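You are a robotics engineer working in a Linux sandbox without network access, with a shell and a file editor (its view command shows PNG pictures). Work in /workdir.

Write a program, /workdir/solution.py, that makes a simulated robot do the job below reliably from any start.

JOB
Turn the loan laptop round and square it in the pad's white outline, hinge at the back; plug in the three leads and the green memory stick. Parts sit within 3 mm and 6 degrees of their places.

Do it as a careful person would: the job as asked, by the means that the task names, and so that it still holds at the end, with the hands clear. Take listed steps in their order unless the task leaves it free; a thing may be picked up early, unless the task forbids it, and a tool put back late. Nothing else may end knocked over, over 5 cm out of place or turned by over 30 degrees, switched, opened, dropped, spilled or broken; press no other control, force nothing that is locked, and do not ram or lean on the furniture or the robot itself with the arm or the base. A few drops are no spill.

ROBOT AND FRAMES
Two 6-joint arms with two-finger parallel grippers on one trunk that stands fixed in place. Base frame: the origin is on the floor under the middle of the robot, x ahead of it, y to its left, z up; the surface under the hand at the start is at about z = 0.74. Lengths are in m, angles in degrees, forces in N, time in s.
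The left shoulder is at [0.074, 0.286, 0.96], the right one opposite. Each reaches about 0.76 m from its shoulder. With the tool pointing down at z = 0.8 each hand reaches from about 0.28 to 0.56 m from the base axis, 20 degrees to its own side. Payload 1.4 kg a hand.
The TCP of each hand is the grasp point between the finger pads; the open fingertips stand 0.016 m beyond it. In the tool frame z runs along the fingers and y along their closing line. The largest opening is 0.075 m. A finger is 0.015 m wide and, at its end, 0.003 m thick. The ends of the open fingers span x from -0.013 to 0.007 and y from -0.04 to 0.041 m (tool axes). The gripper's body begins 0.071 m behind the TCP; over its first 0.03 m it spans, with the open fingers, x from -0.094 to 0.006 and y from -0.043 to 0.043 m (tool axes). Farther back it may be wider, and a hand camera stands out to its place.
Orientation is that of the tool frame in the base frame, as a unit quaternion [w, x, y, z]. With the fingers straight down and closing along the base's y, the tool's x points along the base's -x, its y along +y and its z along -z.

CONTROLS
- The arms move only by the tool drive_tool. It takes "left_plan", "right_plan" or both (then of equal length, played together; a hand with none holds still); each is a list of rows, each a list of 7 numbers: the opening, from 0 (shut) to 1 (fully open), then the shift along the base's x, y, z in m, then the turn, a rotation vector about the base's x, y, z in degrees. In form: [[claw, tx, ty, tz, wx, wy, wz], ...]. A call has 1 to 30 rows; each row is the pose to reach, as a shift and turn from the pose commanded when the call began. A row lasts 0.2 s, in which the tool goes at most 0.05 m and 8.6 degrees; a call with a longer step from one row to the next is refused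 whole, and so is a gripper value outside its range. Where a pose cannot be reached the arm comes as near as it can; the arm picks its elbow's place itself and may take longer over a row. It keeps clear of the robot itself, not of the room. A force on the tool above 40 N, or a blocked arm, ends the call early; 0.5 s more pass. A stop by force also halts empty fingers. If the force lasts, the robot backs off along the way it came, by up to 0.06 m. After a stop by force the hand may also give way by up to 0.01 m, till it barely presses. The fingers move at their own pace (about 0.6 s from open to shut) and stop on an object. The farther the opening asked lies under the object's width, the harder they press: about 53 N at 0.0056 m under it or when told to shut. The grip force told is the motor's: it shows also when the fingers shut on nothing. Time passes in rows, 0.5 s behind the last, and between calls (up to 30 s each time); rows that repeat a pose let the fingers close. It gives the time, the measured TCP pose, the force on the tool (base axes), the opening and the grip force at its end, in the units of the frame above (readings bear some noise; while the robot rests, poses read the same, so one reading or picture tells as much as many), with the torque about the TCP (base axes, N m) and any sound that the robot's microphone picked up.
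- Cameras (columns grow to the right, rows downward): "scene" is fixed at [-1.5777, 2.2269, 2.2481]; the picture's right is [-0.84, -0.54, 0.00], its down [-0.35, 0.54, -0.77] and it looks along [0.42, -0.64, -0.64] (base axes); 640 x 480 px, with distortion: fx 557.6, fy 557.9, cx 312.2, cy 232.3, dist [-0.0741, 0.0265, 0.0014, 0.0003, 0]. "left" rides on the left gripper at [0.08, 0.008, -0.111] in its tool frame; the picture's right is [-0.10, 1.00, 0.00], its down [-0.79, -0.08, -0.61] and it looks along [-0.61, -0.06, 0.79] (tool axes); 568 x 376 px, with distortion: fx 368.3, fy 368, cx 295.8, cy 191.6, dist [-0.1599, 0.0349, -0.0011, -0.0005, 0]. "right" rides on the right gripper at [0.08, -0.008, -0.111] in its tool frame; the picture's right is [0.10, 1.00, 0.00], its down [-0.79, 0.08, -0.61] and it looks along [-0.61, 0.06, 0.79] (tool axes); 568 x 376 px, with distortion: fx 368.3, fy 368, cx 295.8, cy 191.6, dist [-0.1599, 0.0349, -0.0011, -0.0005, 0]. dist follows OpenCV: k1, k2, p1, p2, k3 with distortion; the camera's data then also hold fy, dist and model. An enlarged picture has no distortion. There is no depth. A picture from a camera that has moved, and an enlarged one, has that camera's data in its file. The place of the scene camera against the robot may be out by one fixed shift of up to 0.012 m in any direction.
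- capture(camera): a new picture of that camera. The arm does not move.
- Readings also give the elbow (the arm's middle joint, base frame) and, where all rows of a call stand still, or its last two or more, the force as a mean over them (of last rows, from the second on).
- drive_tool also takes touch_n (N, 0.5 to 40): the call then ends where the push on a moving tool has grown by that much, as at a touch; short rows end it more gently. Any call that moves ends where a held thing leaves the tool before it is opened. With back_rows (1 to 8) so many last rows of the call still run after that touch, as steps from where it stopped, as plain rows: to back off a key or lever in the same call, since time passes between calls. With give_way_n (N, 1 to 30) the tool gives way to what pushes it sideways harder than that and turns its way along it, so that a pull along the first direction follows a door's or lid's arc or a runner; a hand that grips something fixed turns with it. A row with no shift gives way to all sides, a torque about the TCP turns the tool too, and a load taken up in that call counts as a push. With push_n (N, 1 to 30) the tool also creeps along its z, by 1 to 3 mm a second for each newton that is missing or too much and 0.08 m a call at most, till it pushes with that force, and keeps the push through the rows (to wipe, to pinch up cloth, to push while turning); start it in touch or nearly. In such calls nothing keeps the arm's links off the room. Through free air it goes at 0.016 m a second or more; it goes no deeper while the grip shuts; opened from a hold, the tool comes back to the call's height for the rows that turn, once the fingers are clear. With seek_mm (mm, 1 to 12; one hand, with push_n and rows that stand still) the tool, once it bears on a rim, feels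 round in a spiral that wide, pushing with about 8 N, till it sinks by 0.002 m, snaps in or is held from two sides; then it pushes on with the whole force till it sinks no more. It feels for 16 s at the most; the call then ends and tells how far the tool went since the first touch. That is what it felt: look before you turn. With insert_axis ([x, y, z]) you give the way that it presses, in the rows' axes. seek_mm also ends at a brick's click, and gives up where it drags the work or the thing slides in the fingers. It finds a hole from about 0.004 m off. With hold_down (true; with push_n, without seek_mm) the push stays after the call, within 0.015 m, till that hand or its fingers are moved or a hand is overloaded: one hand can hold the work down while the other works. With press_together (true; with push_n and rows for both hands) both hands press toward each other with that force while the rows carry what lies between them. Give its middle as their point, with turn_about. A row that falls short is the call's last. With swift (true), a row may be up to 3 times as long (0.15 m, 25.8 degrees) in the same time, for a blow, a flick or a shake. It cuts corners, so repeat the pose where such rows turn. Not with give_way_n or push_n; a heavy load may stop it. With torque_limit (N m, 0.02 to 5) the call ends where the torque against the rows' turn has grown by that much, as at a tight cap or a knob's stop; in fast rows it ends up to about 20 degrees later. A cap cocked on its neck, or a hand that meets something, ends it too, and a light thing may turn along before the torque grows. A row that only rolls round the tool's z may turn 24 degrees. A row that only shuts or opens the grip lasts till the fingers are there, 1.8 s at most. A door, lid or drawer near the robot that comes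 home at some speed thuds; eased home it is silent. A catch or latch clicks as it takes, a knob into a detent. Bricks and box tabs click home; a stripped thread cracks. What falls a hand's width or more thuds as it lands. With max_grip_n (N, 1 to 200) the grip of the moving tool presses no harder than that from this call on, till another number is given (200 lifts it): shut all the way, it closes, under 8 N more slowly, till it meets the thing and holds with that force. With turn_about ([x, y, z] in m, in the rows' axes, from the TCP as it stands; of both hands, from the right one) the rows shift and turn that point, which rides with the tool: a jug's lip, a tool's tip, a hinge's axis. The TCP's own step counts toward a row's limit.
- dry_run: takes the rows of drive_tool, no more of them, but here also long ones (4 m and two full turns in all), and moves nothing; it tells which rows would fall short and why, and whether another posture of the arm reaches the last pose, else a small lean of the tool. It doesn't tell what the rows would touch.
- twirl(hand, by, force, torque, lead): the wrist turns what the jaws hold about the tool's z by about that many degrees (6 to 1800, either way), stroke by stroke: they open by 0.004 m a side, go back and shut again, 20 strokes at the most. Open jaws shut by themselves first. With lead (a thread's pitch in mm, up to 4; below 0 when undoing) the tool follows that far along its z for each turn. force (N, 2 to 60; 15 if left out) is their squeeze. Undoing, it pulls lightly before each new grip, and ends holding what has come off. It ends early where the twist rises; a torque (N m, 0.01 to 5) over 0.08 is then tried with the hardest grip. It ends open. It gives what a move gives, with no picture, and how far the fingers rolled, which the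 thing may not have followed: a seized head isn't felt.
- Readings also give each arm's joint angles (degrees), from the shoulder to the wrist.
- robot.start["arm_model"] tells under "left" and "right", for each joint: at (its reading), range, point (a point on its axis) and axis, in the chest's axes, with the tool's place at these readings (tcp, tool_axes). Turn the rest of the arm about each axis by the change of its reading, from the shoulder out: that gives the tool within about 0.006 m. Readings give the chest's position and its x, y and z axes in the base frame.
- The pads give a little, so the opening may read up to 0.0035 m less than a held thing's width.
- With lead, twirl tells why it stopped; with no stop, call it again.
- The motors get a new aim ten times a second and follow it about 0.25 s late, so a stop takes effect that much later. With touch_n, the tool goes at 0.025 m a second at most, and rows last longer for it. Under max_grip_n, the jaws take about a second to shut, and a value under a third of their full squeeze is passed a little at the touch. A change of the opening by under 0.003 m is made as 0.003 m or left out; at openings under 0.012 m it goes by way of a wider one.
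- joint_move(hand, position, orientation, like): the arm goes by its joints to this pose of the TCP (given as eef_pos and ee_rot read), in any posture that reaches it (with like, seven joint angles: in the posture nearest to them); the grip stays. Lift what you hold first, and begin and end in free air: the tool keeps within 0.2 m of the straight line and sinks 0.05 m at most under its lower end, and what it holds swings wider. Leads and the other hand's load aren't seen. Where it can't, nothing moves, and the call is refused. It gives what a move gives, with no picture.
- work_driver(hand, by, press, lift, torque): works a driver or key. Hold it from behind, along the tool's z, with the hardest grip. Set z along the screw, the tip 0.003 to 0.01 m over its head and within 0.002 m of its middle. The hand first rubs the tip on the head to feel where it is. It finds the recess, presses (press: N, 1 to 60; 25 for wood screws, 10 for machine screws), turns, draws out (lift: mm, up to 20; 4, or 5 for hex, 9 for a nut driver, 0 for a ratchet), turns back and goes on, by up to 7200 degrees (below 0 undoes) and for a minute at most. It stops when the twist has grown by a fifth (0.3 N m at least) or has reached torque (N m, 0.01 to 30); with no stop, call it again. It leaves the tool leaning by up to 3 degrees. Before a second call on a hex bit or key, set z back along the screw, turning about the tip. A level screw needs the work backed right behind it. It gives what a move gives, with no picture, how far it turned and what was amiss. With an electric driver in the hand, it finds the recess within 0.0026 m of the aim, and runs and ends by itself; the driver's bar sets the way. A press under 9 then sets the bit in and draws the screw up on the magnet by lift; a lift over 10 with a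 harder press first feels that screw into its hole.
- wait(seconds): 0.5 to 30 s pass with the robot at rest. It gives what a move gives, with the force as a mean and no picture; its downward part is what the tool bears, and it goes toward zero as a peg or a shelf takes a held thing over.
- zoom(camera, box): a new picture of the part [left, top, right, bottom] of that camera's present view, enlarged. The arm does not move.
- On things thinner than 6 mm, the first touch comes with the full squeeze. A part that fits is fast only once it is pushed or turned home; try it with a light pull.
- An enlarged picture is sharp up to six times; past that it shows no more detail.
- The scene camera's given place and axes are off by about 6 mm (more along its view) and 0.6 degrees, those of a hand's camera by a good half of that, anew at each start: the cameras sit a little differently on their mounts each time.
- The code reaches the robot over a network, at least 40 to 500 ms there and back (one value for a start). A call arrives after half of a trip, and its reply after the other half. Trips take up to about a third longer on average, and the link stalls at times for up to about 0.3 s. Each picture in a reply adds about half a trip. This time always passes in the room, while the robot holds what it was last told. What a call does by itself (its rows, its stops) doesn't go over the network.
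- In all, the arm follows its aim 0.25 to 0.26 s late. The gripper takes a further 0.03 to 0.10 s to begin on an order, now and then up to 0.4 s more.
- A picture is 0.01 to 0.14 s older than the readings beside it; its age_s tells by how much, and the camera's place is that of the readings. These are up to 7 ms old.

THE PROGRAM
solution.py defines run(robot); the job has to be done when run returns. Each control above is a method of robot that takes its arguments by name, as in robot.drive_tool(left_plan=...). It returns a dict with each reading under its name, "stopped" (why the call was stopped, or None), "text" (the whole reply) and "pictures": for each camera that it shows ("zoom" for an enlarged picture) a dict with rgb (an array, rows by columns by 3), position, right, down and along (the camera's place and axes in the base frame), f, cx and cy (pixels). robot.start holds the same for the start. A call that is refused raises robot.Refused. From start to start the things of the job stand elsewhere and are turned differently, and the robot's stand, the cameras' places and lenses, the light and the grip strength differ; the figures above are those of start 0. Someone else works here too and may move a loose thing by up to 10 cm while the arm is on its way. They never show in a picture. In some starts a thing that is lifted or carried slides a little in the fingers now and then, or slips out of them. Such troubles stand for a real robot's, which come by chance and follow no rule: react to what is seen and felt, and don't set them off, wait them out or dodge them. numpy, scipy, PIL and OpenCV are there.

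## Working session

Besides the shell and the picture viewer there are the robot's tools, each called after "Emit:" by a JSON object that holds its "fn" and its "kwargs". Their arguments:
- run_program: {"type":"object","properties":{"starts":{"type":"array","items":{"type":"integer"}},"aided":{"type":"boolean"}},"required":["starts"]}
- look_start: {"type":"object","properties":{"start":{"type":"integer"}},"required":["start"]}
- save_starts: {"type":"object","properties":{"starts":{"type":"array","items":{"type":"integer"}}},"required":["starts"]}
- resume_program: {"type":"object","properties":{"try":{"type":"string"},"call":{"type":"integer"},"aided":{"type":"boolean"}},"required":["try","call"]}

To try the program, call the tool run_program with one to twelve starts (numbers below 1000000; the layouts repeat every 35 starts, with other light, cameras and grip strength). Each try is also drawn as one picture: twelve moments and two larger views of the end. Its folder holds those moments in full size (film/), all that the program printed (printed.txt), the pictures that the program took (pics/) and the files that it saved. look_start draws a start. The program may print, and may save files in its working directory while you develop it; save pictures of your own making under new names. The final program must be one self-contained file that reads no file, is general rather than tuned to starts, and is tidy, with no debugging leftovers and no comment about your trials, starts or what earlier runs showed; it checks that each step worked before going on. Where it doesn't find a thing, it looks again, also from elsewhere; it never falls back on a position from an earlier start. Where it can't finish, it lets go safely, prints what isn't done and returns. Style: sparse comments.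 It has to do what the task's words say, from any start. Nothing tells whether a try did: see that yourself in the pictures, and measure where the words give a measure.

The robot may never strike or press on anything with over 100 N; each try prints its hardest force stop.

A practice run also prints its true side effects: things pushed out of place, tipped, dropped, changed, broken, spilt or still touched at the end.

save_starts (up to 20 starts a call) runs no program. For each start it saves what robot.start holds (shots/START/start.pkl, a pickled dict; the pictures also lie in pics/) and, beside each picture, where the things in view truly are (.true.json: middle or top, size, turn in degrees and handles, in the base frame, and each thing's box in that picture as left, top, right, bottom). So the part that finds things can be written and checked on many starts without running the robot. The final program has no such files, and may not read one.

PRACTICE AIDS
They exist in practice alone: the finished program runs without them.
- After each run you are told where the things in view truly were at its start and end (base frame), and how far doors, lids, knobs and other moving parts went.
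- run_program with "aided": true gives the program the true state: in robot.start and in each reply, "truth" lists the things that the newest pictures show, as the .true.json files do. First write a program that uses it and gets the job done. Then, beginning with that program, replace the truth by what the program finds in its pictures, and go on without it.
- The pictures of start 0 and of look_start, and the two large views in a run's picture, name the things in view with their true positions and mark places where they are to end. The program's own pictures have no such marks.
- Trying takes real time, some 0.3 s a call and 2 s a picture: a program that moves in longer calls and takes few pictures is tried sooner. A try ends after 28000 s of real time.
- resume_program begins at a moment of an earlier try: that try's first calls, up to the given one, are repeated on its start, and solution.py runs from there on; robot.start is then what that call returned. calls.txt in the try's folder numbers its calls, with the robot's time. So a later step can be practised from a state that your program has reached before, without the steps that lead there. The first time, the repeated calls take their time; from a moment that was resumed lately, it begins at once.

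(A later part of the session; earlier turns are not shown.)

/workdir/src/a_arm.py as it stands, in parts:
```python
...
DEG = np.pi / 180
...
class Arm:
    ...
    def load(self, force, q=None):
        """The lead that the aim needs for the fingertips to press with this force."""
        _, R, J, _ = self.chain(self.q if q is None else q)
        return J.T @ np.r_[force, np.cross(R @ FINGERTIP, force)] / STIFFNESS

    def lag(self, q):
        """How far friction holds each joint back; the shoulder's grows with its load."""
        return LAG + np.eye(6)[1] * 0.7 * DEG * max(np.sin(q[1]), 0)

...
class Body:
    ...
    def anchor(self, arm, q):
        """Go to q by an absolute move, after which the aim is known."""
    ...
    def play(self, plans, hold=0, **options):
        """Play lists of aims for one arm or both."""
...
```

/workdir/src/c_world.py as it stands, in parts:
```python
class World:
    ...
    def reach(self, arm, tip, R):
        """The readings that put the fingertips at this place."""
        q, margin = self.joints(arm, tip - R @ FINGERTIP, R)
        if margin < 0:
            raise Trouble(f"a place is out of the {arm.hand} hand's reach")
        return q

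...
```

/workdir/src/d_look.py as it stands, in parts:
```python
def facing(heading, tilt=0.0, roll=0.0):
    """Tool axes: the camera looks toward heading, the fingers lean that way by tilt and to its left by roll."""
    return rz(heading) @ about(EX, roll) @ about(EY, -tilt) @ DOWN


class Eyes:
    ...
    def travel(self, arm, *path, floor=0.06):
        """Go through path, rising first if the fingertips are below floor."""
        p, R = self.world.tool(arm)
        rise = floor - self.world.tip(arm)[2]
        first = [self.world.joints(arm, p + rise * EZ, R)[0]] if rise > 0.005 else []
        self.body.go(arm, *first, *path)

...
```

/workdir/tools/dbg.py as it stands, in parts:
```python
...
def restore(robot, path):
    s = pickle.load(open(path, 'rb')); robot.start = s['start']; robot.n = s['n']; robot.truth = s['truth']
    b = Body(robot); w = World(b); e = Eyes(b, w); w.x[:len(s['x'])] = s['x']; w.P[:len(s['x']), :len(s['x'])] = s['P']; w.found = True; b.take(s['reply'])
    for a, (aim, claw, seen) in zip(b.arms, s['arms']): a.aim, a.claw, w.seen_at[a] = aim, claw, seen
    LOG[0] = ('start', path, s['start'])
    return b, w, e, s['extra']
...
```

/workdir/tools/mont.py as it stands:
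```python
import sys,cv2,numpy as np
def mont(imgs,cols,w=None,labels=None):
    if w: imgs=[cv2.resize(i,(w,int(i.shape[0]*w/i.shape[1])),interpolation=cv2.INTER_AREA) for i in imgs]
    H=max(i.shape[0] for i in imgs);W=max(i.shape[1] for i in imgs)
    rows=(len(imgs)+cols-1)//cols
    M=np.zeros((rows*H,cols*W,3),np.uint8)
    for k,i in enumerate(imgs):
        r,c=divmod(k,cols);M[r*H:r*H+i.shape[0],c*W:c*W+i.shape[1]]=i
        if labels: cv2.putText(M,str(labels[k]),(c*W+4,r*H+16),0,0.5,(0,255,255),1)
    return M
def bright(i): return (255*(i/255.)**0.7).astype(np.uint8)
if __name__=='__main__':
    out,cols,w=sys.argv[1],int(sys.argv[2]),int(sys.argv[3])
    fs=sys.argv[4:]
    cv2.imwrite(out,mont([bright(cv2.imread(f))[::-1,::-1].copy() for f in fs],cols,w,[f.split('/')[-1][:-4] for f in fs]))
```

View /workdir/view/a.png

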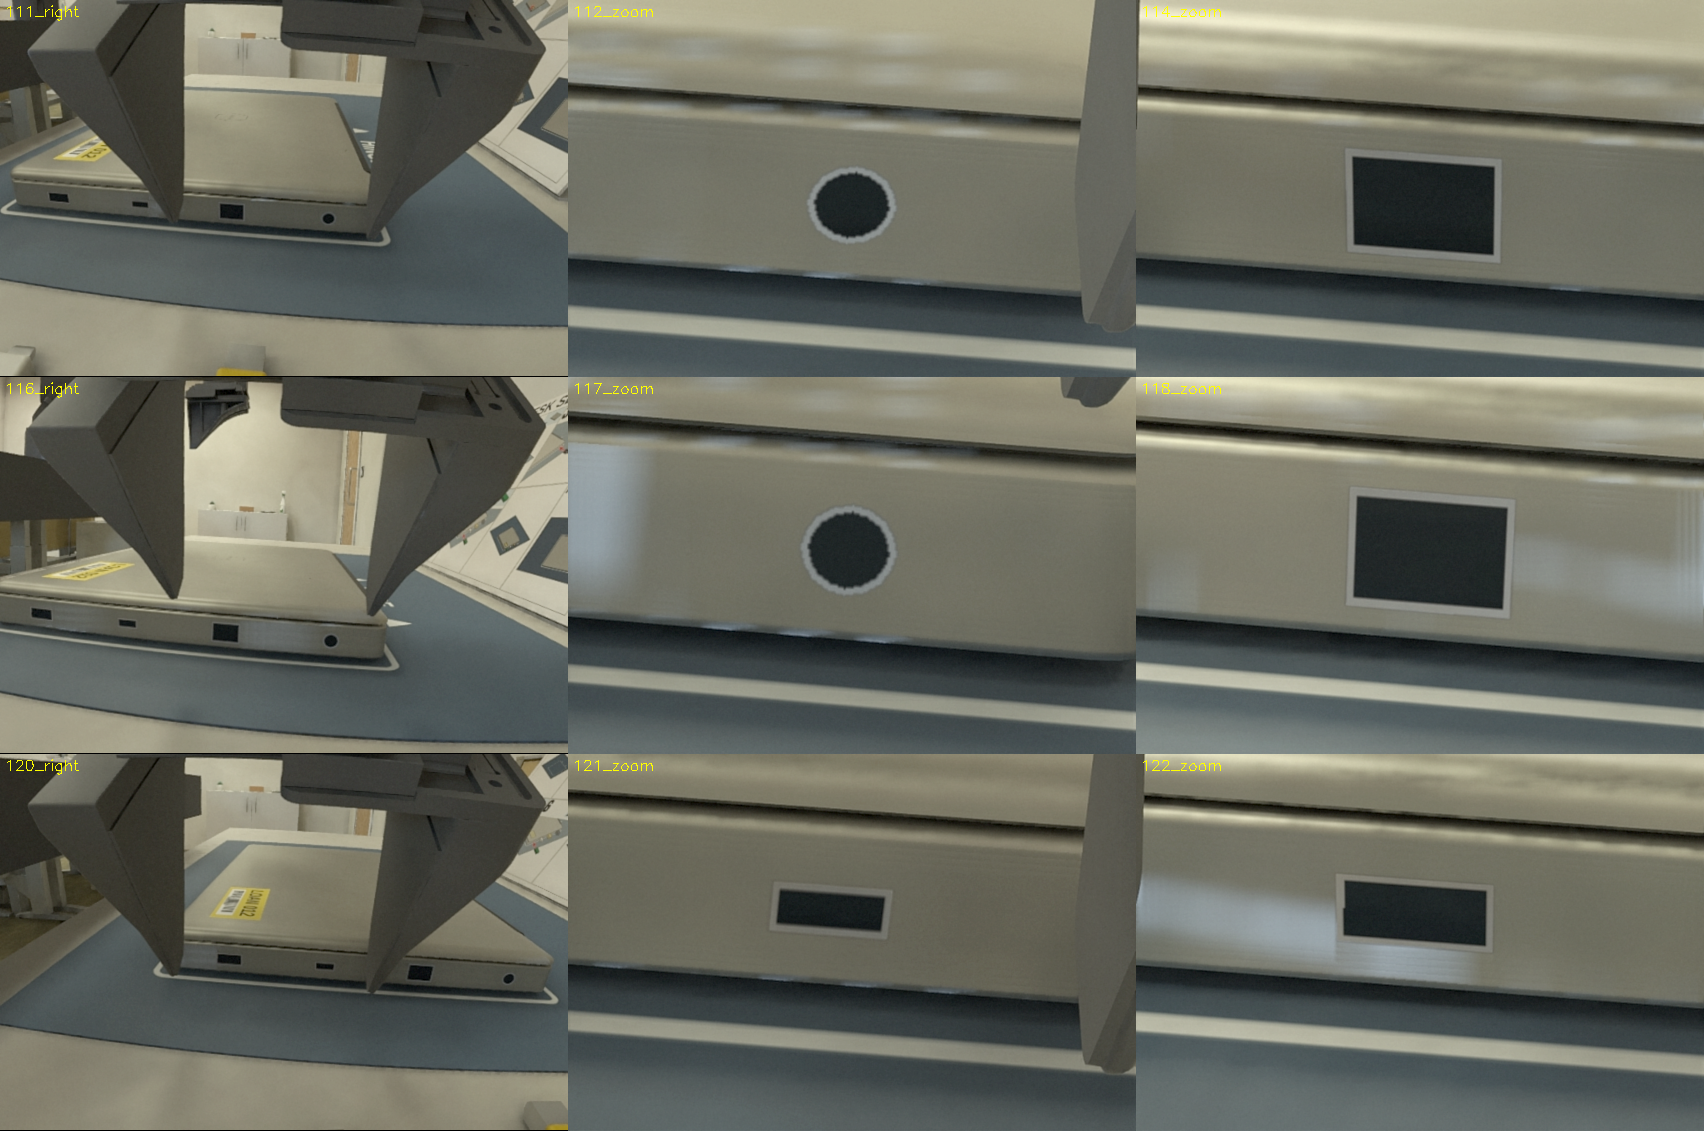

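View /workdir/view/b.png

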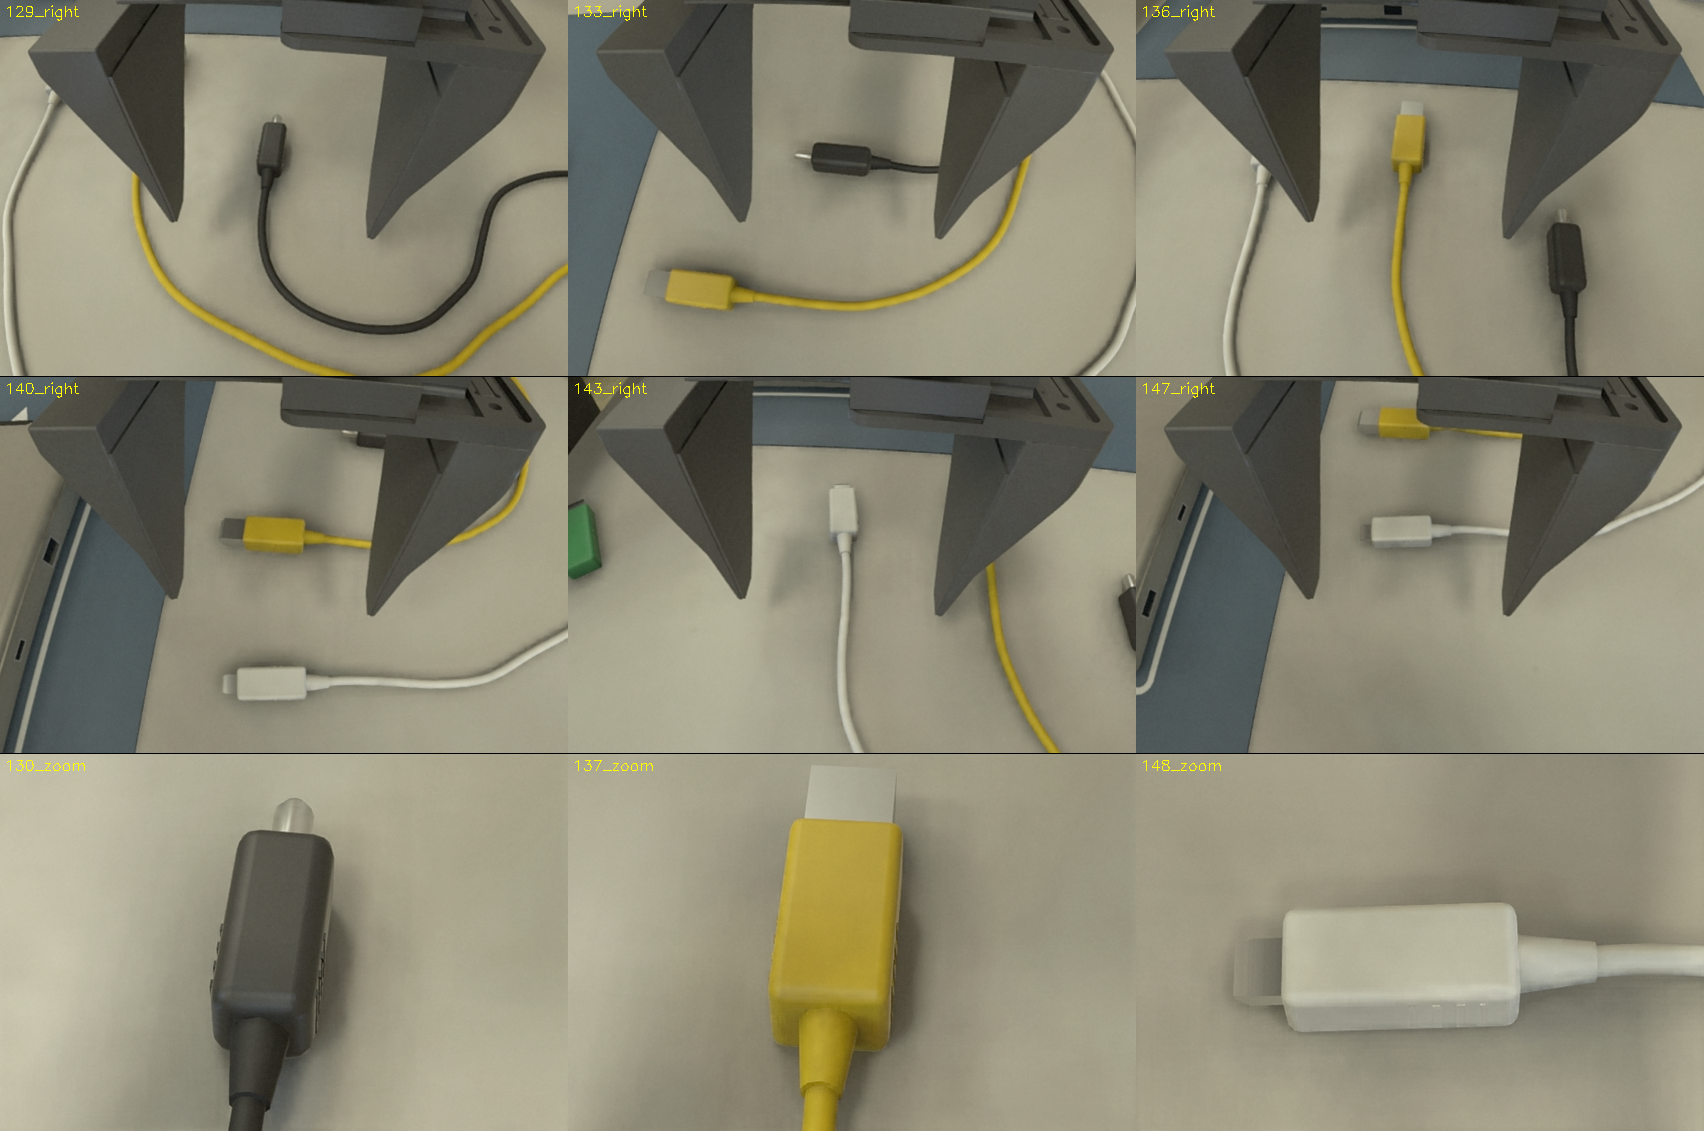

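```bash
cd /workdir && cat > /tmp/a.py <<'E'
from lib import *
log=pickle.load(open('runs/013_start32/log.pkl','rb'))
ims=[];lab=[]
for i,(n,kw,r) in enumerate(log):
    if n in('capture','zoom') and i in (24,25,30,31,37,38,56,57,62,63,69,70,88,89,94,95,101,102,120,121):
        for k,p in r['pictures'].items(): ims.append(bright(p['rgb'][::-1,::-1,::-1]).copy()); lab.append(i)
cv2.imwrite('view/a.png',mont(ims,4,450,lab))
E
./py /tmp/a.py; cat runs/013_start32/printed.txt | head -60; cat tools/e8.py | head -80
```

```text
[ 20.3 142.2  13.1] [471.8 193.6 740.5]
True
yellow network plug 10 [0.536, -0.095, 0.746] 8.0
roll 0
True
   e [ 4.   2.2  0.5 -2.2 -4.8  7.4] [ 2.2 -4.5  1.6]
   e [ 3.1  2.5  0.5 -2.6 -1.   4.3] [ 1.3 -2.8  2.1]
   e [ 2.1  2.3  0.7 -2.2 -0.9  3.2] [ 1.1 -1.9  2.1]
   e [ 1.9  2.4  0.6 -0.4 -1.   3.2] [ 1.7 -1.5  2.2]
 z 0.004 [ 1.3 -1.9  8.8] [-0.1  0.5  2.3]
 z 0.0 [ 2.2 -1.8  5.3] [-3.1 -0.9  0.2]
 z -0.004 [ 2.4 -1.5  5.1] [ 2.9 -1.1  6. ]
[ 2.4 -2.3  5.9]
gap 0.014 [ 1.9 -3.   5.7] 50.9
   e [ -3.9   9.9 -16.2   9.3   1.   -0.3] [-2.9  3.2  1.9]
   e [-0.7  7.3 -5.5  0.4 -1.  -0.4] [-0.3  0.3  4.1]
   e [ -0.1   6.4 -10.5   6.2   2.   -0.6] [-0.7  0.5  1.3]
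   e [ -0.5   6.7 -11.4   6.1   1.9   0.5] [-1.1  0.6  1.1]
True [ 20.4 142.2  13.8] [0.527, 0.047, 0.748] 1.0 90 call 31
  in 5 [-1.4  4.7  3.7] [-5.  -3.7  0.4] []
  in 10 [-1.6 10.3  3.2] [-4.8 -3.6  0.3] []
  in 15 [ 3.1 15.2  3.9] [-1.9 -1.7  0.9] []
  in 20 [-1.5 19.4  0.4] [ 0.1 -0.2  0.1] []
  in 25 [-2.  19.6 -0.1] [-1.3 -1.5  1.6] []
[0.528, 0.061, 0.748] [0.49, 0.337, 0.751]
white screen plug 42 [0.449, -0.125, 0.745] 7.0
roll 0
True
   e [ 3.8 -0.1 -7.7  4.9  6.8  8.4] [-2.1 -1.7 -2.6]
   e [ 2.7  0.8 -7.4  4.2  0.9  1.4] [-2.1 -2.5 -2.2]
   e [-0.3 -0.  -7.5  5.1 -2.  -0.6] [-2.8 -1.4 -2.9]
   e [ 0.4  0.8 -2.6  0.2 -0.   0.3] [-1.4 -0.8 -0.5]
 z 0.004 [4.5 1.9 7.8] [ 0.7 -0.2  1.1]
 z 0.0 [2.6 0.7 3.8] [ 0.8 -0.9  4.5]
 z -0.004 [2.7 0.8 3.6] [-1.3 -1.1  4.7]
[1.5 0.1 5.2]
gap 0.013 [ 2.8 -1.7  5.2] 50.8
   e [-1.   7.9  6.8  2.4  0.8 -1.4] [-1.9  0.4 10.6]
   e [  2.1  32.4 -38.8  27.7   1.4  -0.4] [ 0.9 -1.3 12.9]
   e [ -1.1  34.2 -41.1  28.4   0.3  -1.3] [-0.9  1.  13.4]
   e [  2.1  33.2 -40.   28.5   1.5  -0.3] [ 1.  -1.3 13.1]
True [ 20.6 142.1  15. ] [0.529, 0.044, 0.759] 1.0 91 call 63
  in 5 [-2.   0.3 12.4] [ 0.1 -1.1  3.9] []
  in 10 [-2.6  0.8 11.9] [ 1.3 -1.7  7.6] []
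  in 15 [-2.6  1.5 12.2] [-0.1 -2.5  6.7] []
  in 20 [-4.9 10.2 12.5] [-0.2 -1.6  5. ] []
  in 25 [-5.2 10.9 12.3] [ 0.4 -2.1  5.6] []
[0.527, 0.054, 0.759] [0.49, 0.337, 0.751]
green memory stick 74 [0.361, -0.129, 0.745] -33.0
roll 0
True
   e [ 2.4 -2.6 -3.   0.1  4.   4.7] [-2.4 -1.8 -2.4]
   e [ 1.3 -0.2 -1.8 -0.8  0.   0.8] [-1.3 -1.5 -0.8]
   e [-3.9 -0.9 -1.7  1.3  0.1 -2.3] [-2.3  1.6 -1. ]
   e [-0.4 -0.  -0.9 -0.   0.8 -1.1] [-1.1  0.1 -0.4]
 z 0.004 [-1.8  0.1  3.1] [-0.7  0.   1.4]
 z 0.0 [-0.6  0.8  2.9] [-2.4 -1.   4.2]
 z -0.004 [-0.7  1.   2.6] [-1.2 -0.1  6.7]
[-0.3  1.3  3.6]
gap 0.017 [-0.4  1.2  3.5] 50.6
PORT = {'black power plug': (0.082, 0.0065), 'yellow network plug': (0.030, 0.006), 'white screen plug': (-0.022, 0.005), 'green memory stick': (-0.074, 0.005)}
def settle(b, w, a, p, R, n=3):
    q = w.joints(a, p, R)[0]
    for k in range(n):
        print('   e', (q-a.q)/DEG*10, mm(w.tool(a)[0]-p))
        b.play({a: [a.toward(q)]}, 2)
    print('   e', (q-a.q)/DEG*10, mm(w.tool(a)[0]-p))
def run(robot):
    robot = Spy(robot)
    try: go(robot)
    finally: dump()
def go(robot):
    b = Body(robot); w = World(b); e = Eyes(b, w); A = b.right
    e.begin(); print(mm(w.laptop), mm(w.x[:3]))
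    q = w.joints(A, np.array([-0.1, -0.33, 0.15]), DOWN)[0]; e.travel(A, q); print(e.look(A).sound)
    for name, tilt in (('yellow network plug', 32), ('white screen plug', 25), ('green memory stick', 20), ('black power plug', 38)):
        px, hh = PORT[name]; t = robot.truth[name]; print(name, robot.n, t['centre'], t['yaw'])
        c = w.to_pad(np.array(t['centre'])); yaw = t['yaw']*DEG+np.pi/2; c[2] = TABLE
        roll = 0
        while w.joints(A, c+0.03*EZ, facing(yaw, tilt*DEG, -roll*DEG))[1] < 3*DEG and roll < 50: roll += 2
        R = facing(yaw, tilt*DEG, -roll*DEG); print('roll', roll)
        at = lambda tip, R: tip-FINGERTIP*R[:, 2]
        A.claw = 0.5
        e.travel(A, w.joints(A, at(c+[0, -0.02, 0.05], R), R)[0]); v = e.look(A); e.close_up(v, c, 0.04); print(v.sound)
        t = robot.truth[name]; c = w.to_pad(np.array(t['centre'])); yaw = t['yaw']*DEG+np.pi/2; c[2] = TABLE; R = facing(yaw, tilt*DEG, -roll*DEG)
        if name[0] == 'g': c -= 0.008*rz(yaw)@EX
        b.go(A, w.joints(A, at(c+0.025*EZ, R), R)[0], w.joints(A, at(c+0.012*EZ, R), R)[0]); settle(b, w, A, at(c+0.012*EZ, R), R)
        for z in (0.004, 0.0, -0.004): b.go(A, w.joints(A, at(c+z*EZ, R), R)[0]); print(' z', z, mm(w.tip(A)-c), A.force)
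        b.go(A, w.joints(A, at(w.tip(A)+0.001*EZ, R), R)[0]); print(mm(w.tip(A)-c))
        v = e.look(A); b.grip(A, 0); print('gap', A.gap, mm(w.tip(A)-c), b.reply['right_gripper_force']); v = e.look(A); e.close_up(v, c, 0.03)
        R2 = facing(np.pi/2+w.laptop[2], tilt*DEG, 0); goal = from_laptop(w.laptop, np.array([px, -0.161-0.036, 0.0095-hh+0.001]))
        if w.joints(A, at(goal, R2), R2)[1] < 0:
            goal = np.array([0.06, -0.15, 0.006])
        b.go(A, w.joints(A, at(c+0.02*EZ, R), R)[0], w.joints(A, at(goal+[0, -0.01, 0.015], R2), R2)[0], w.joints(A, at(goal, R2), R2)[0]); settle(b, w, A, at(goal, R2), R2)
        v = e.look(A); e.close_up(v, goal+[0, 0.015, 0.005], 0.03); print(v.sound, mm(w.laptop), robot.truth[name]['centre'], robot.truth[name]['yaw'], robot.truth[name]['tilt'], 'call', robot.n)
        if name[0] != 'b':
            d = rz(w.laptop[2])@EY
            for k in range(1, 6):
                b.go(A, w.joints(A, at(goal+0.005*k*d, R2), R2)[0]); print('  in', k*5, mm(w.tip(A)-goal), A.force, [x for x in b.reply if 'sound' in x])
            v = e.look(A); e.close_up(v, goal+[0, 0.03, 0.005], 0.03); print(robot.truth[name]['centre'], robot.truth['loan laptop']['centre'])
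            b.go(A, w.joints(A, at(goal-0.02*d, R2), R2)[0])
        b.grip(A, 0.035); b.go(A, w.joints(A, at(w.tip(A)+0.05*EZ, R2), R2)[0]); v = e.look(A)
    e.rest(A)
```

View /workdir/view/a.png

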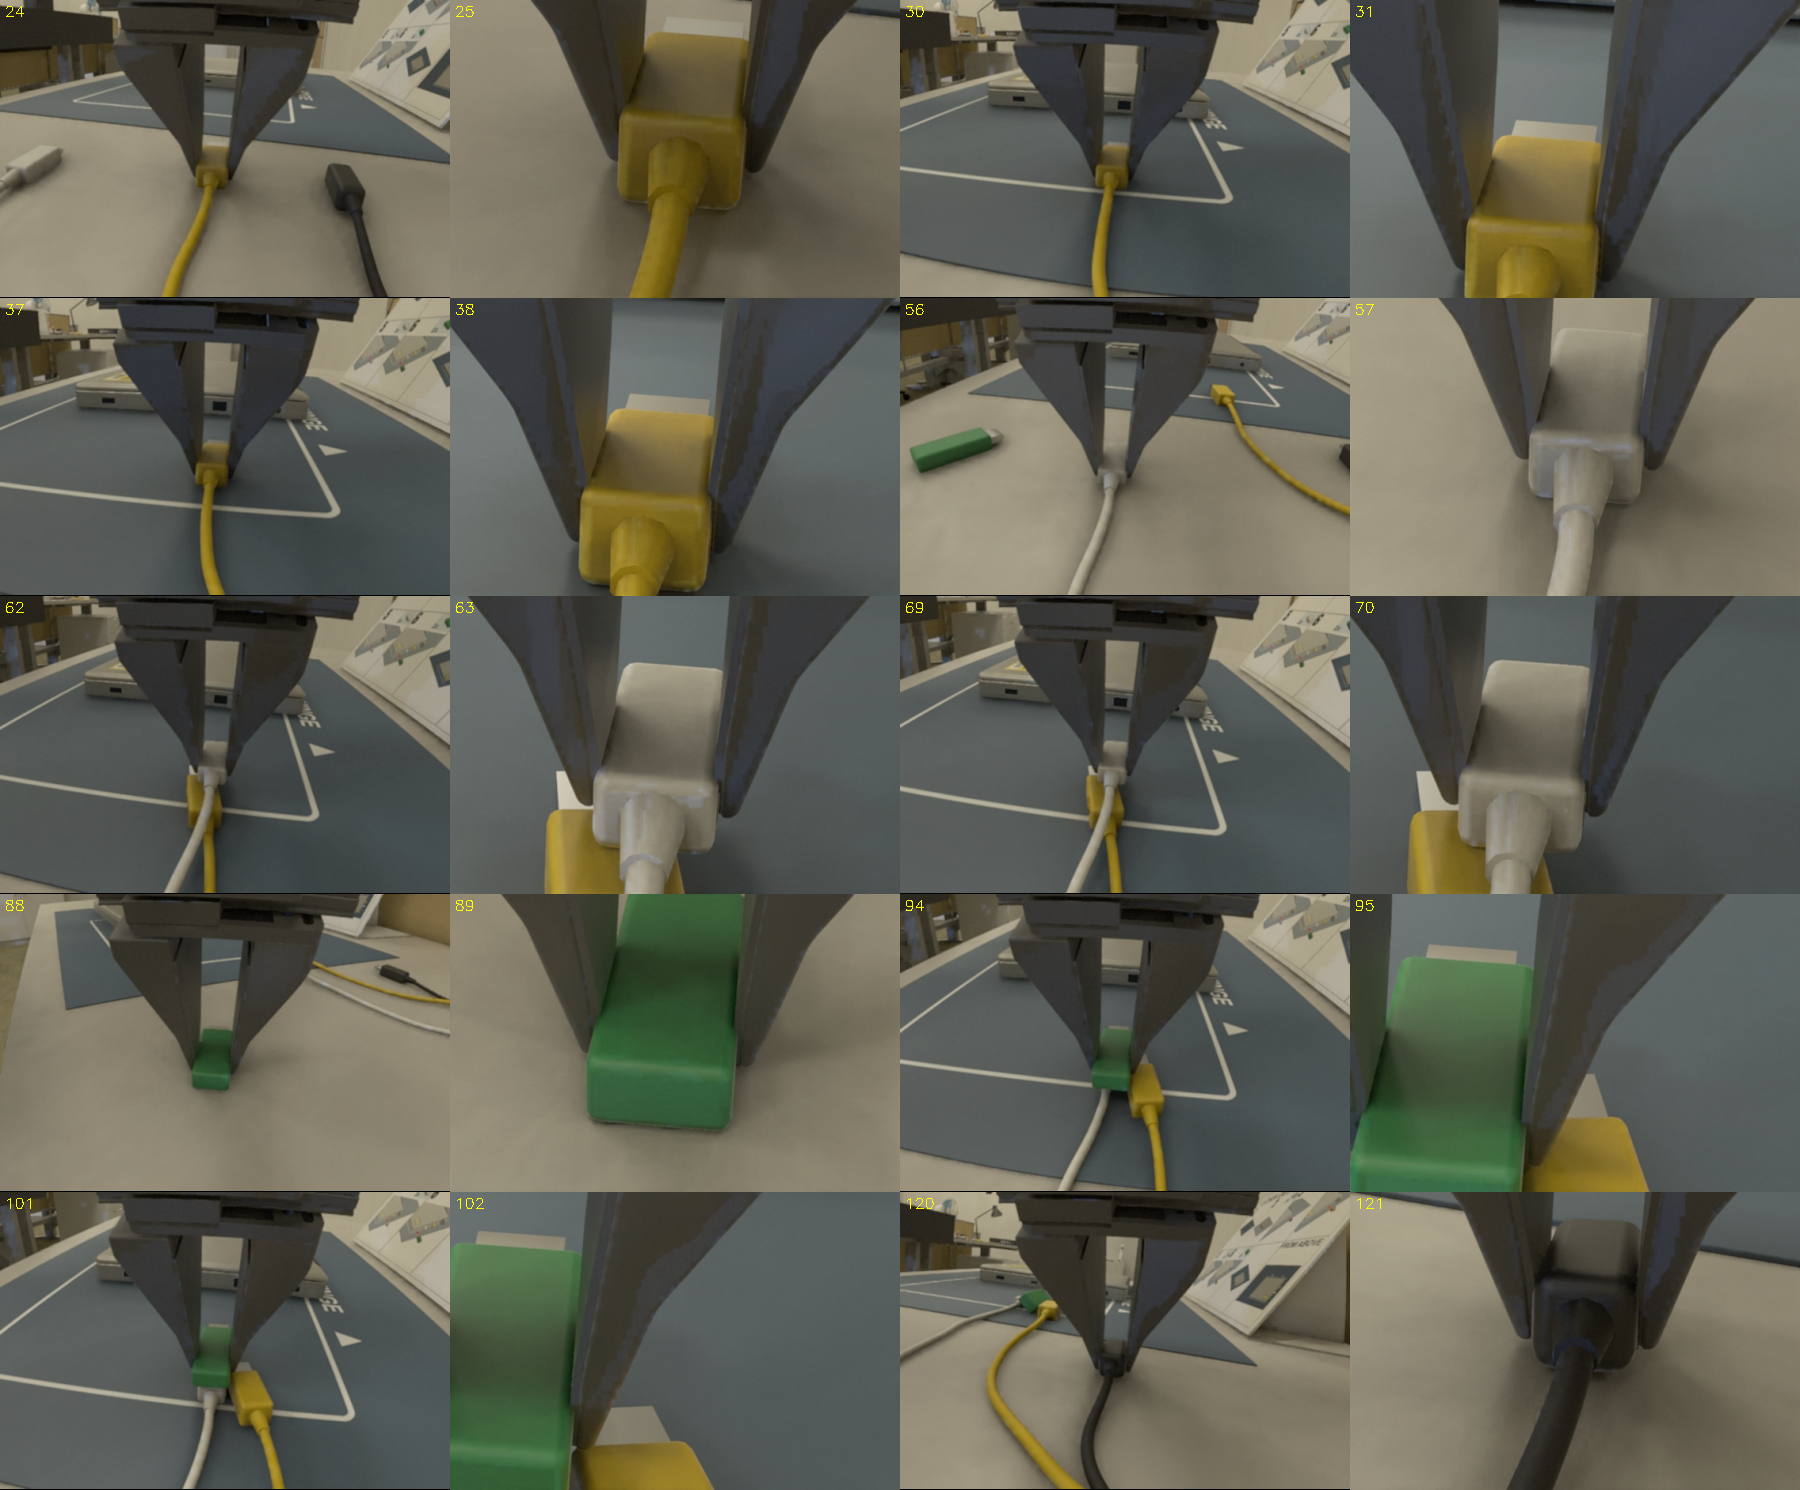

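```bash
cd /workdir && cat > tools/e12.py <<'E'
def go(robot):
    b, w, e, x = restore(robot, '/workdir/runs/018_start18/snap_square.pkl'); A = b.right
    R = facing(np.pi/2, 30*DEG); q = w.reach(A, np.array([0.03, -0.2, 0.04]), R)
    e.travel(A, q); b.anchor(A, q); rec = []
    for step, n in ((0.1, 14), (0.25, 6), (0.04, 0)):
        seq = list(range(1, n+1))+list(range(n-1, -n-1, -1))+list(range(-n+1, 1))
        for k in seq:
            b.play({A: [q+k*step*DEG]}, hold=2); rec.append((A.aim-q, A.q-q, A.force)); print(step, k, (A.q-q)/DEG*100, (A.aim-A.q)/DEG*100, A.force)
    for rep in range(3):
        b.play({A: [q+(-1)**rep*2*DEG]}, hold=2)
        aims = []
        for k in range(15): aims += [q+(-1)**k*A.lag(q)*(1.5-k*0.055)]*2
        b.play({A: aims[:28]+[q]*2}); print('dither', (A.q-q)/DEG*100)
E
./build tools/dbg.py tools/e12.py
```

```text
(no output)
```

Emit:
{"fn": "resume_program", "kwargs": {"try": "018_start18", "call": 85, "aided": true}}

```text
start 18: the program crashed; ended at 280 s after 86 calls; force stops 0; side effects: none; picture: runs/019_start18/film.png
truly, at the start (base frame, m): loan laptop middle [0.415, 0.28, 0.751], turned -95.0 degrees; black power plug middle [0.493, -0.189, 0.746], turned -2.0 degrees; yellow network plug middle [0.422, -0.13, 0.746], turned 0.0 degrees; white screen plug middle [0.349, -0.139, 0.745], turned 7.0 degrees; white screen lead middle [0.495, -0.3, 0.743]; yellow network lead middle [0.537, -0.251, 0.743]; loan laptop lid middle [0.414, 0.281, 0.764], turned to -0.0 degrees (shut 0.0, open 110.0); black power lead middle [0.586, -0.23, 0.743]
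truly, at the end (base frame, m): loan laptop middle [0.37, 0.145, 0.751], turned -90.0 degrees; black power plug middle [0.493, -0.189, 0.746], turned -2.0 degrees; yellow network plug middle [0.422, -0.13, 0.746], turned 0.0 degrees; white screen plug middle [0.349, -0.139, 0.745], turned 7.0 degrees; loan laptop lid middle [0.369, 0.145, 0.764], turned to -0.0 degrees (shut 0.0, open 110.0); yellow network lead middle [0.537, -0.251, 0.743]; black power lead middle [0.586, -0.23, 0.743]; white screen lead middle [0.495, -0.3, 0.743]; loan desk leaflet middle [0.734, 0.27, 0.873], turned -90.0 degrees
truly, parts that move: loan laptop lid turns from 0 (shut) to 110 (open) degrees: -0 at the start, -0 to -0 on the way, -0 at the end
.6 -80.6 -63.2 -34. ] [-0.9  0.4 -0.2]
0.25 -1 [13.2 30.9 47.1 60.1 61.2 23.6] [-38.2 -55.9 -72.1 -85.1 -86.2 -48.6] [-1.9  0.5 -0.7]
0.25 -2 [-13.4  29.4  26.8  50.   50.2 -17. ] [ -36.6  -79.4  -76.8 -100.  -100.2  -33. ] [-0.9 -0.3 -1.8]
0.25 -3 [-37.4  30.2 -21.    1.2  10.4 -17.9] [ -37.6 -105.2  -54.   -76.2  -85.4  -57.1] [-0.3  0.5 -1. ]
0.25 -4 [-61.6  28.6 -78.   -2.5 -12.8 -48.2] [ -38.4 -128.6  -22.   -97.5  -87.2  -51.8] [ 0.9  0.  -1. ]
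0.25 -5 [-92.4  -9.9 -77.1 -74.2 -41.3 -77.5] [ -32.6 -115.1  -47.9  -50.8  -83.7  -47.5] [ 0.1  0.2 -1.1]
0.25 -6 [-109.9  -11.2  -78.9  -75.   -56.  -100.7] [ -40.1 -138.8  -71.1  -75.   -94.   -49.3] [ 0.   1.6 -1.7]
0.25 -5 [-109.3  -10.6  -77.5  -82.5  -58.8  -99.4] [ -15.7 -114.4  -47.5  -42.5  -66.2  -25.6] [ 0.6  0.7 -1.4]
0.25 -4 [-88.5 -13.5 -76.3 -79.7 -48.5 -94.6] [-11.5 -86.5 -23.7 -20.3 -51.5  -5.4] [1.6 0.6 0. ]
0.25 -3 [-81.8 -11.1 -75.7 -80.5 -52.2 -96.7] [  6.8 -63.9   0.7   5.5 -22.8  21.7] [ 1.   1.5 -0.9]
0.25 -2 [-74.  -12.4 -53.9 -78.8 -50.1 -96.3] [ 24.  -37.6   3.9  28.8   0.1  46.3] [ 1.4  1.6 -1.8]
0.25 -1 [-56.1 -11.3 -44.7 -80.  -49.7 -87.1] [ 31.1 -13.7  19.7  55.   24.7  62.1] [ 1.7 -0.4 -0.6]
0.25 0 [-25.2  -7.5 -18.1 -76.5 -49.9 -35.3] [25.2  7.5 18.1 76.5 49.9 35.3] [1.3 0.3 0.2]
dither [-1.1 37.8 36.8 10.8 17.4 -5.9]
Traceback (most recent call last):
  File "solution.py", line 1162, in run
    try: go(robot)
         ~~^^^^^^^
  File "solution.py", line 1176, in go
    b.play({A: aims[:28]+[q]*2}); print('dither', (A.q-q)/DEG*100)
    ~~~~~~^^^^^^^^^^^^^^^^^^^^^^
  File "solution.py", line 183, in play
    self.take(self.robot.drive_tool(**{arm.hand + '_plan': arm.rows(aims[k:k + 30])
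              ~~~~~~~~~~~~~~~~~~~~~^^^^^^^^^^^^^^^^^^^^^^^^^^^^^^^^^^^^^^^^^^^^^^^^
  File "solution.py", line 1140, in call
    r = getattr(s._r, name)(**kw); s.n += 1
Refused: row 1 steps farther than a row can; nothing moved
```

```bash
cd /workdir && head -62 runs/019_start18/printed.txt
```

```text
0.1 1 [ -2.2  56.8 -16.7  29.3  27.2 -17.2] [ 12.2 -46.8  26.7 -19.3 -17.2  27.2] [ 0.9  0.6 -0.7]
0.1 2 [  5.7  56.3 -16.4  29.   30.2 -15.8] [ 14.3 -36.3  36.4  -9.  -10.2  35.8] [ 0.9  0.6 -0.5]
0.1 3 [  1.4  56.9 -15.1  28.1  28.4 -16.9] [ 28.6 -26.9  45.1   1.9   1.6  46.9] [ 0.8  0.7 -0.5]
0.1 4 [  9.3  57.  -15.4  28.5  29.9  -7.5] [ 30.7 -17.   55.4  11.5  10.1  47.5] [0.8 0.6 0.6]
0.1 5 [14.  57.3 26.5 30.8 29.3 -8.5] [36.  -7.3 23.5 19.2 20.7 58.5] [ 0.6 -0.5  0.1]
0.1 6 [14.1 58.6 26.5 30.2 29.5 -8.6] [45.9  1.4 33.5 29.8 30.5 68.6] [ 0.4  0.2 -0.5]
0.1 7 [35.4 60.2 26.1 29.4 29.1 32.9] [34.6  9.8 43.9 40.6 40.9 37.1] [ 0.7 -0.3  0.4]
0.1 8 [35.5 55.1 44.7 29.2 30.2 39.6] [44.5 24.9 35.3 50.8 49.8 40.4] [ 1.2 -0.2 -0.1]
0.1 9 [60.7 59.9 44.2 67.8 32.2 33.1] [29.3 30.1 45.8 22.2 57.8 56.9] [ 1.3 -0.7  0.2]
0.1 10 [59.4 60.  63.5 68.3 30.7 33.9] [40.6 40.  36.5 31.7 69.3 66.1] [ 0.8  0.  -0.1]
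0.1 11 [80.2 61.1 65.2 68.  38.4 71.2] [29.8 48.9 44.8 42.  71.6 38.8] [ 0.4 -0.3  0.3]
0.1 12 [79.  60.4 83.8 66.7 36.  72. ] [41.  59.6 36.2 53.3 84.  48. ] [1.5 0.3 1.3]
0.1 13 [ 98.3  62.2  81.2 103.   68.1  64.7] [31.7 67.8 48.8 27.  61.9 65.3] [-0.1  0.7  0.5]
0.1 14 [ 98.9  58.2 127.8 102.   68.6  81.6] [41.1 81.8 12.2 38.  71.4 58.4] [0.7 0.  0.6]
0.1 13 [ 97.6  59.2 126.9 109.4  68.4  82.4] [32.4 70.8  3.1 20.6 61.6 47.6] [ 0.  -1.   1.5]
0.1 12 [ 97.4  57.9 127.2 110.9  67.5  75.1] [22.6 62.1 -7.2  9.1 52.5 44.9] [-1.4 -0.7 -0.3]
0.1 11 [ 95.5  58.4 125.9 109.4  69.   82. ] [ 14.5  51.6 -15.9   0.6  41.   28. ] [-0.1 -0.7  0.8]
0.1 10 [ 95.5  57.2 125.9 110.1  68.9  82.1] [  4.5  42.8 -25.9 -10.1  31.1  17.9] [-0.9 -0.6  0.6]
0.1 9 [ 85.4  60.4 126.1 109.6  61.1  74. ] [  4.6  29.6 -36.1 -19.6  28.9  16. ] [-1.7  0.1 -0.5]
0.1 8 [ 88.1  60.5 126.  109.1  60.2  72.7] [ -8.1  19.5 -46.  -29.1  19.8   7.3] [-0.9 -1.  -0.8]
0.1 7 [ 75.7  59.2 125.7 108.3  60.5  71.6] [ -5.7  10.8 -55.7 -38.3   9.5  -1.6] [-1.1 -0.2 -0.6]
0.1 6 [ 83.4  58.6 124.4 107.8  61.   73.5] [-23.4   1.4 -64.4 -47.8  -1.  -13.5] [-1.2 -1.   0.7]
0.1 5 [ 67.1  57.4 123.9 108.3  61.9  73.7] [-17.1  -7.4 -73.9 -58.3 -11.9 -23.7] [-0.9 -0.2  0.3]
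0.1 4 [ 68.6  58.6 109.4  62.2  57.4  74.4] [-28.6 -18.6 -69.4 -22.2 -17.4 -34.4] [-1.  -0.1 -1. ]
0.1 3 [ 65.6  57.5 108.9  62.6  58.3  73.7] [-35.6 -27.5 -78.9 -32.6 -28.3 -43.7] [-0.6 -0.1 -0.6]
0.1 2 [44.  56.2 76.8 61.5 61.4 74. ] [-24.  -36.2 -56.8 -41.5 -41.4 -54. ] [-0.8 -0.1 -0.4]
0.1 1 [38.4 55.9 75.7 60.7 56.1 54.1] [-28.4 -45.9 -65.7 -50.7 -46.1 -44.1] [-0.6 -0.1 -0.4]
0.1 0 [36.4 53.9 61.4 55.3 57.6 55.1] [-36.4 -53.9 -61.4 -55.3 -57.6 -55.1] [-0.1  0.3 -1. ]
0.1 -1 [26.9 56.  57.1 31.1 61.6 53.4] [-36.9 -66.  -67.1 -41.1 -71.6 -63.4] [ 0.6  0.8 -1.2]
0.1 -2 [ 9.6 58.3 56.1 29.8 55.7 25. ] [-29.6 -78.3 -76.1 -49.8 -75.7 -45. ] [-1.   0.7 -0.9]
0.1 -3 [ 6.3 56.5 23.5 29.9 58.3 22. ] [-36.3 -86.5 -53.5 -59.9 -88.3 -52. ] [-0.2 -0.7  0. ]
0.1 -4 [ 5.5 55.3 22.9 28.6 59.7 13.9] [-45.5 -95.3 -62.9 -68.6 -99.7 -53.9] [-1.  -0.3  0. ]
0.1 -5 [-28.6  54.1  14.1  29.4  10.8 -17.1] [ -21.4 -104.1  -64.1  -79.4  -60.8  -32.9] [-0.6  0.5 -2. ]
0.1 -6 [-28.4  52.3  14.   19.6  12.4 -16.6] [ -31.6 -112.3  -74.   -79.6  -72.4  -43.4] [-0.6 -0.1 -1.5]
0.1 -7 [-33.3  54.1  14.3   7.8  -1.5 -26.4] [ -36.7 -124.1  -84.3  -77.8  -68.5  -43.6] [ 0.2  0.9 -1.2]
0.1 -8 [-52.9  53.4 -22.2   2.5  -2.2 -25.8] [ -27.1 -133.4  -57.8  -82.5  -77.8  -54.2] [ 0.7  0.2 -1.2]
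0.1 -9 [-63.6  54.8 -28.4 -12.1 -11.5 -46.7] [ -26.4 -144.8  -61.6  -77.9  -78.5  -43.3] [ 0.2  0.3 -1.4]
0.1 -10 [-70.5  52.3 -57.  -11.2 -20.2 -59.9] [ -29.5 -152.3  -43.   -88.8  -79.8  -40.1] [ 0.4  0.1 -1.7]
0.1 -11 [-71.6  50.4 -57.1 -16.1 -31.1 -66.4] [ -38.4 -160.4  -52.9  -93.9  -78.9  -43.6] [-0.5 -0.4 -1.5]
0.1 -12 [-70.8   6.8 -57.  -62.5 -31.6 -58.1] [ -49.2 -126.8  -63.   -57.5  -88.4  -61.9] [ 1.6  0.4 -1.5]
0.1 -13 [-96.4  10.6 -61.3 -59.8 -47.8 -88.6] [ -33.6 -140.6  -68.7  -70.2  -82.2  -41.4] [-1.2  0.2 -1.5]
0.1 -14 [-101.     5.7 -105.9  -71.2  -49.6  -95.8] [ -39.  -145.7  -34.1  -68.8  -90.4  -44.2] [ 1.9  0.3 -1.6]
0.1 -13 [-101.8    0.9 -105.  -120.8  -51.6  -96.3] [ -28.2 -130.9  -25.    -9.2  -78.4  -33.7] [ 1.9  2.2 -1.8]
0.1 -12 [ -97.1    1.7 -104.5 -121.1  -50.   -95.5] [ -22.9 -121.7  -15.5    1.1  -70.   -24.5] [ 1.5  0.1 -1.2]
0.1 -11 [ -94.8    2.5 -107.8 -113.6  -49.1  -88. ] [ -15.2 -112.5   -2.2    3.6  -60.9  -22. ] [ 1.4  0.1 -1.3]
0.1 -10 [ -88.4   -0.1 -101.9 -118.2  -47.8  -89.9] [-11.6 -99.9   1.9  18.2 -52.2 -10.1] [ 1.2  0.5 -0.6]
0.1 -9 [ -87.2    1.2 -105.8 -100.6  -49.3  -86.9] [ -2.8 -91.2  15.8  10.6 -40.7  -3.1] [-0.5  0.5 -1. ]
0.1 -8 [ -85.6   -1.3 -103.4 -101.4  -49.2  -86.6] [  5.6 -78.7  23.4  21.4 -30.8   6.6] [ 2.   0.  -0.4]
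0.1 -7 [ -71.9    5.  -107.5 -101.6  -51.8  -86.9] [  1.9 -75.   37.5  31.6 -18.2  16.9] [ 0.4 -0.6 -1.5]
0.1 -6 [ -76.5    5.8 -106.9 -101.6  -50.3  -88.3] [ 16.5 -65.8  46.9  41.6  -9.7  28.3] [ 0.9  0.4 -0.7]
0.1 -5 [ -67.8    4.7 -105.7 -101.1  -46.7  -88.8] [ 17.8 -54.7  55.7  51.1  -3.3  38.8] [ 1.   0.7 -0.5]
0.1 -4 [-72.8   4.  -85.3 -80.2 -51.6 -87.6] [ 32.8 -44.   45.3  40.2  11.6  47.6] [ 1.3 -0.3 -0.6]
0.1 -3 [-65.3   5.6 -52.7 -77.2 -50.2 -87.6] [ 35.3 -35.6  22.7  47.2  20.2  57.6] [1.8 0.6 0.1]
0.1 -2 [-58.2   6.7 -52.6 -77.8 -49.3 -86.2] [ 38.2 -26.7  32.6  57.8  29.3  66.2] [1.1 1.1 0.8]
0.1 -1 [-43.5   5.6 -53.5 -66.6 -42.7 -54. ] [ 33.5 -15.6  43.5  56.6  32.7  44. ] [ 1.6  0.3 -0.3]
0.1 0 [-40.4  10.9 -34.1 -71.6 -41.5 -47.8] [ 40.4 -10.9  34.1  71.6  41.5  47.8] [ 2.1 -0.2 -0.2]
0.25 1 [  7.8   6.2 -24.  -49.1 -30.8 -17.2] [17.2 18.8 49.  74.1 55.8 42.2] [ 0.8 -0.3  0.2]
0.25 2 [ 20.9   7.3 -25.9 -29.8  -9.7  13. ] [29.1 42.7 75.9 79.8 59.7 37. ] [ 1.3  0.2 -0.4]
0.25 3 [ 44.4   9.9 -12.7  60.7   2.2  11.8] [30.6 65.1 87.7 14.3 72.8 63.2] [-0.2  0.   0.3]
0.25 4 [71.2  7.5 54.2 58.  49.7 43.8] [28.8 92.5 45.8 42.  50.3 56.2] [ 0.2 -0.2  0.2]
0.25 5 [ 88.   36.2  76.3 100.6  68.2  73.4] [37.  88.8 48.7 24.4 56.8 51.6] [-0.1 -1.2  1.5]
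0.25 6 [100.4  37.  115.4  98.3  70.8  81.1] [ 49.6 113.   34.6  51.7  79.2  68.9] [0.1 0.  0.8]
```

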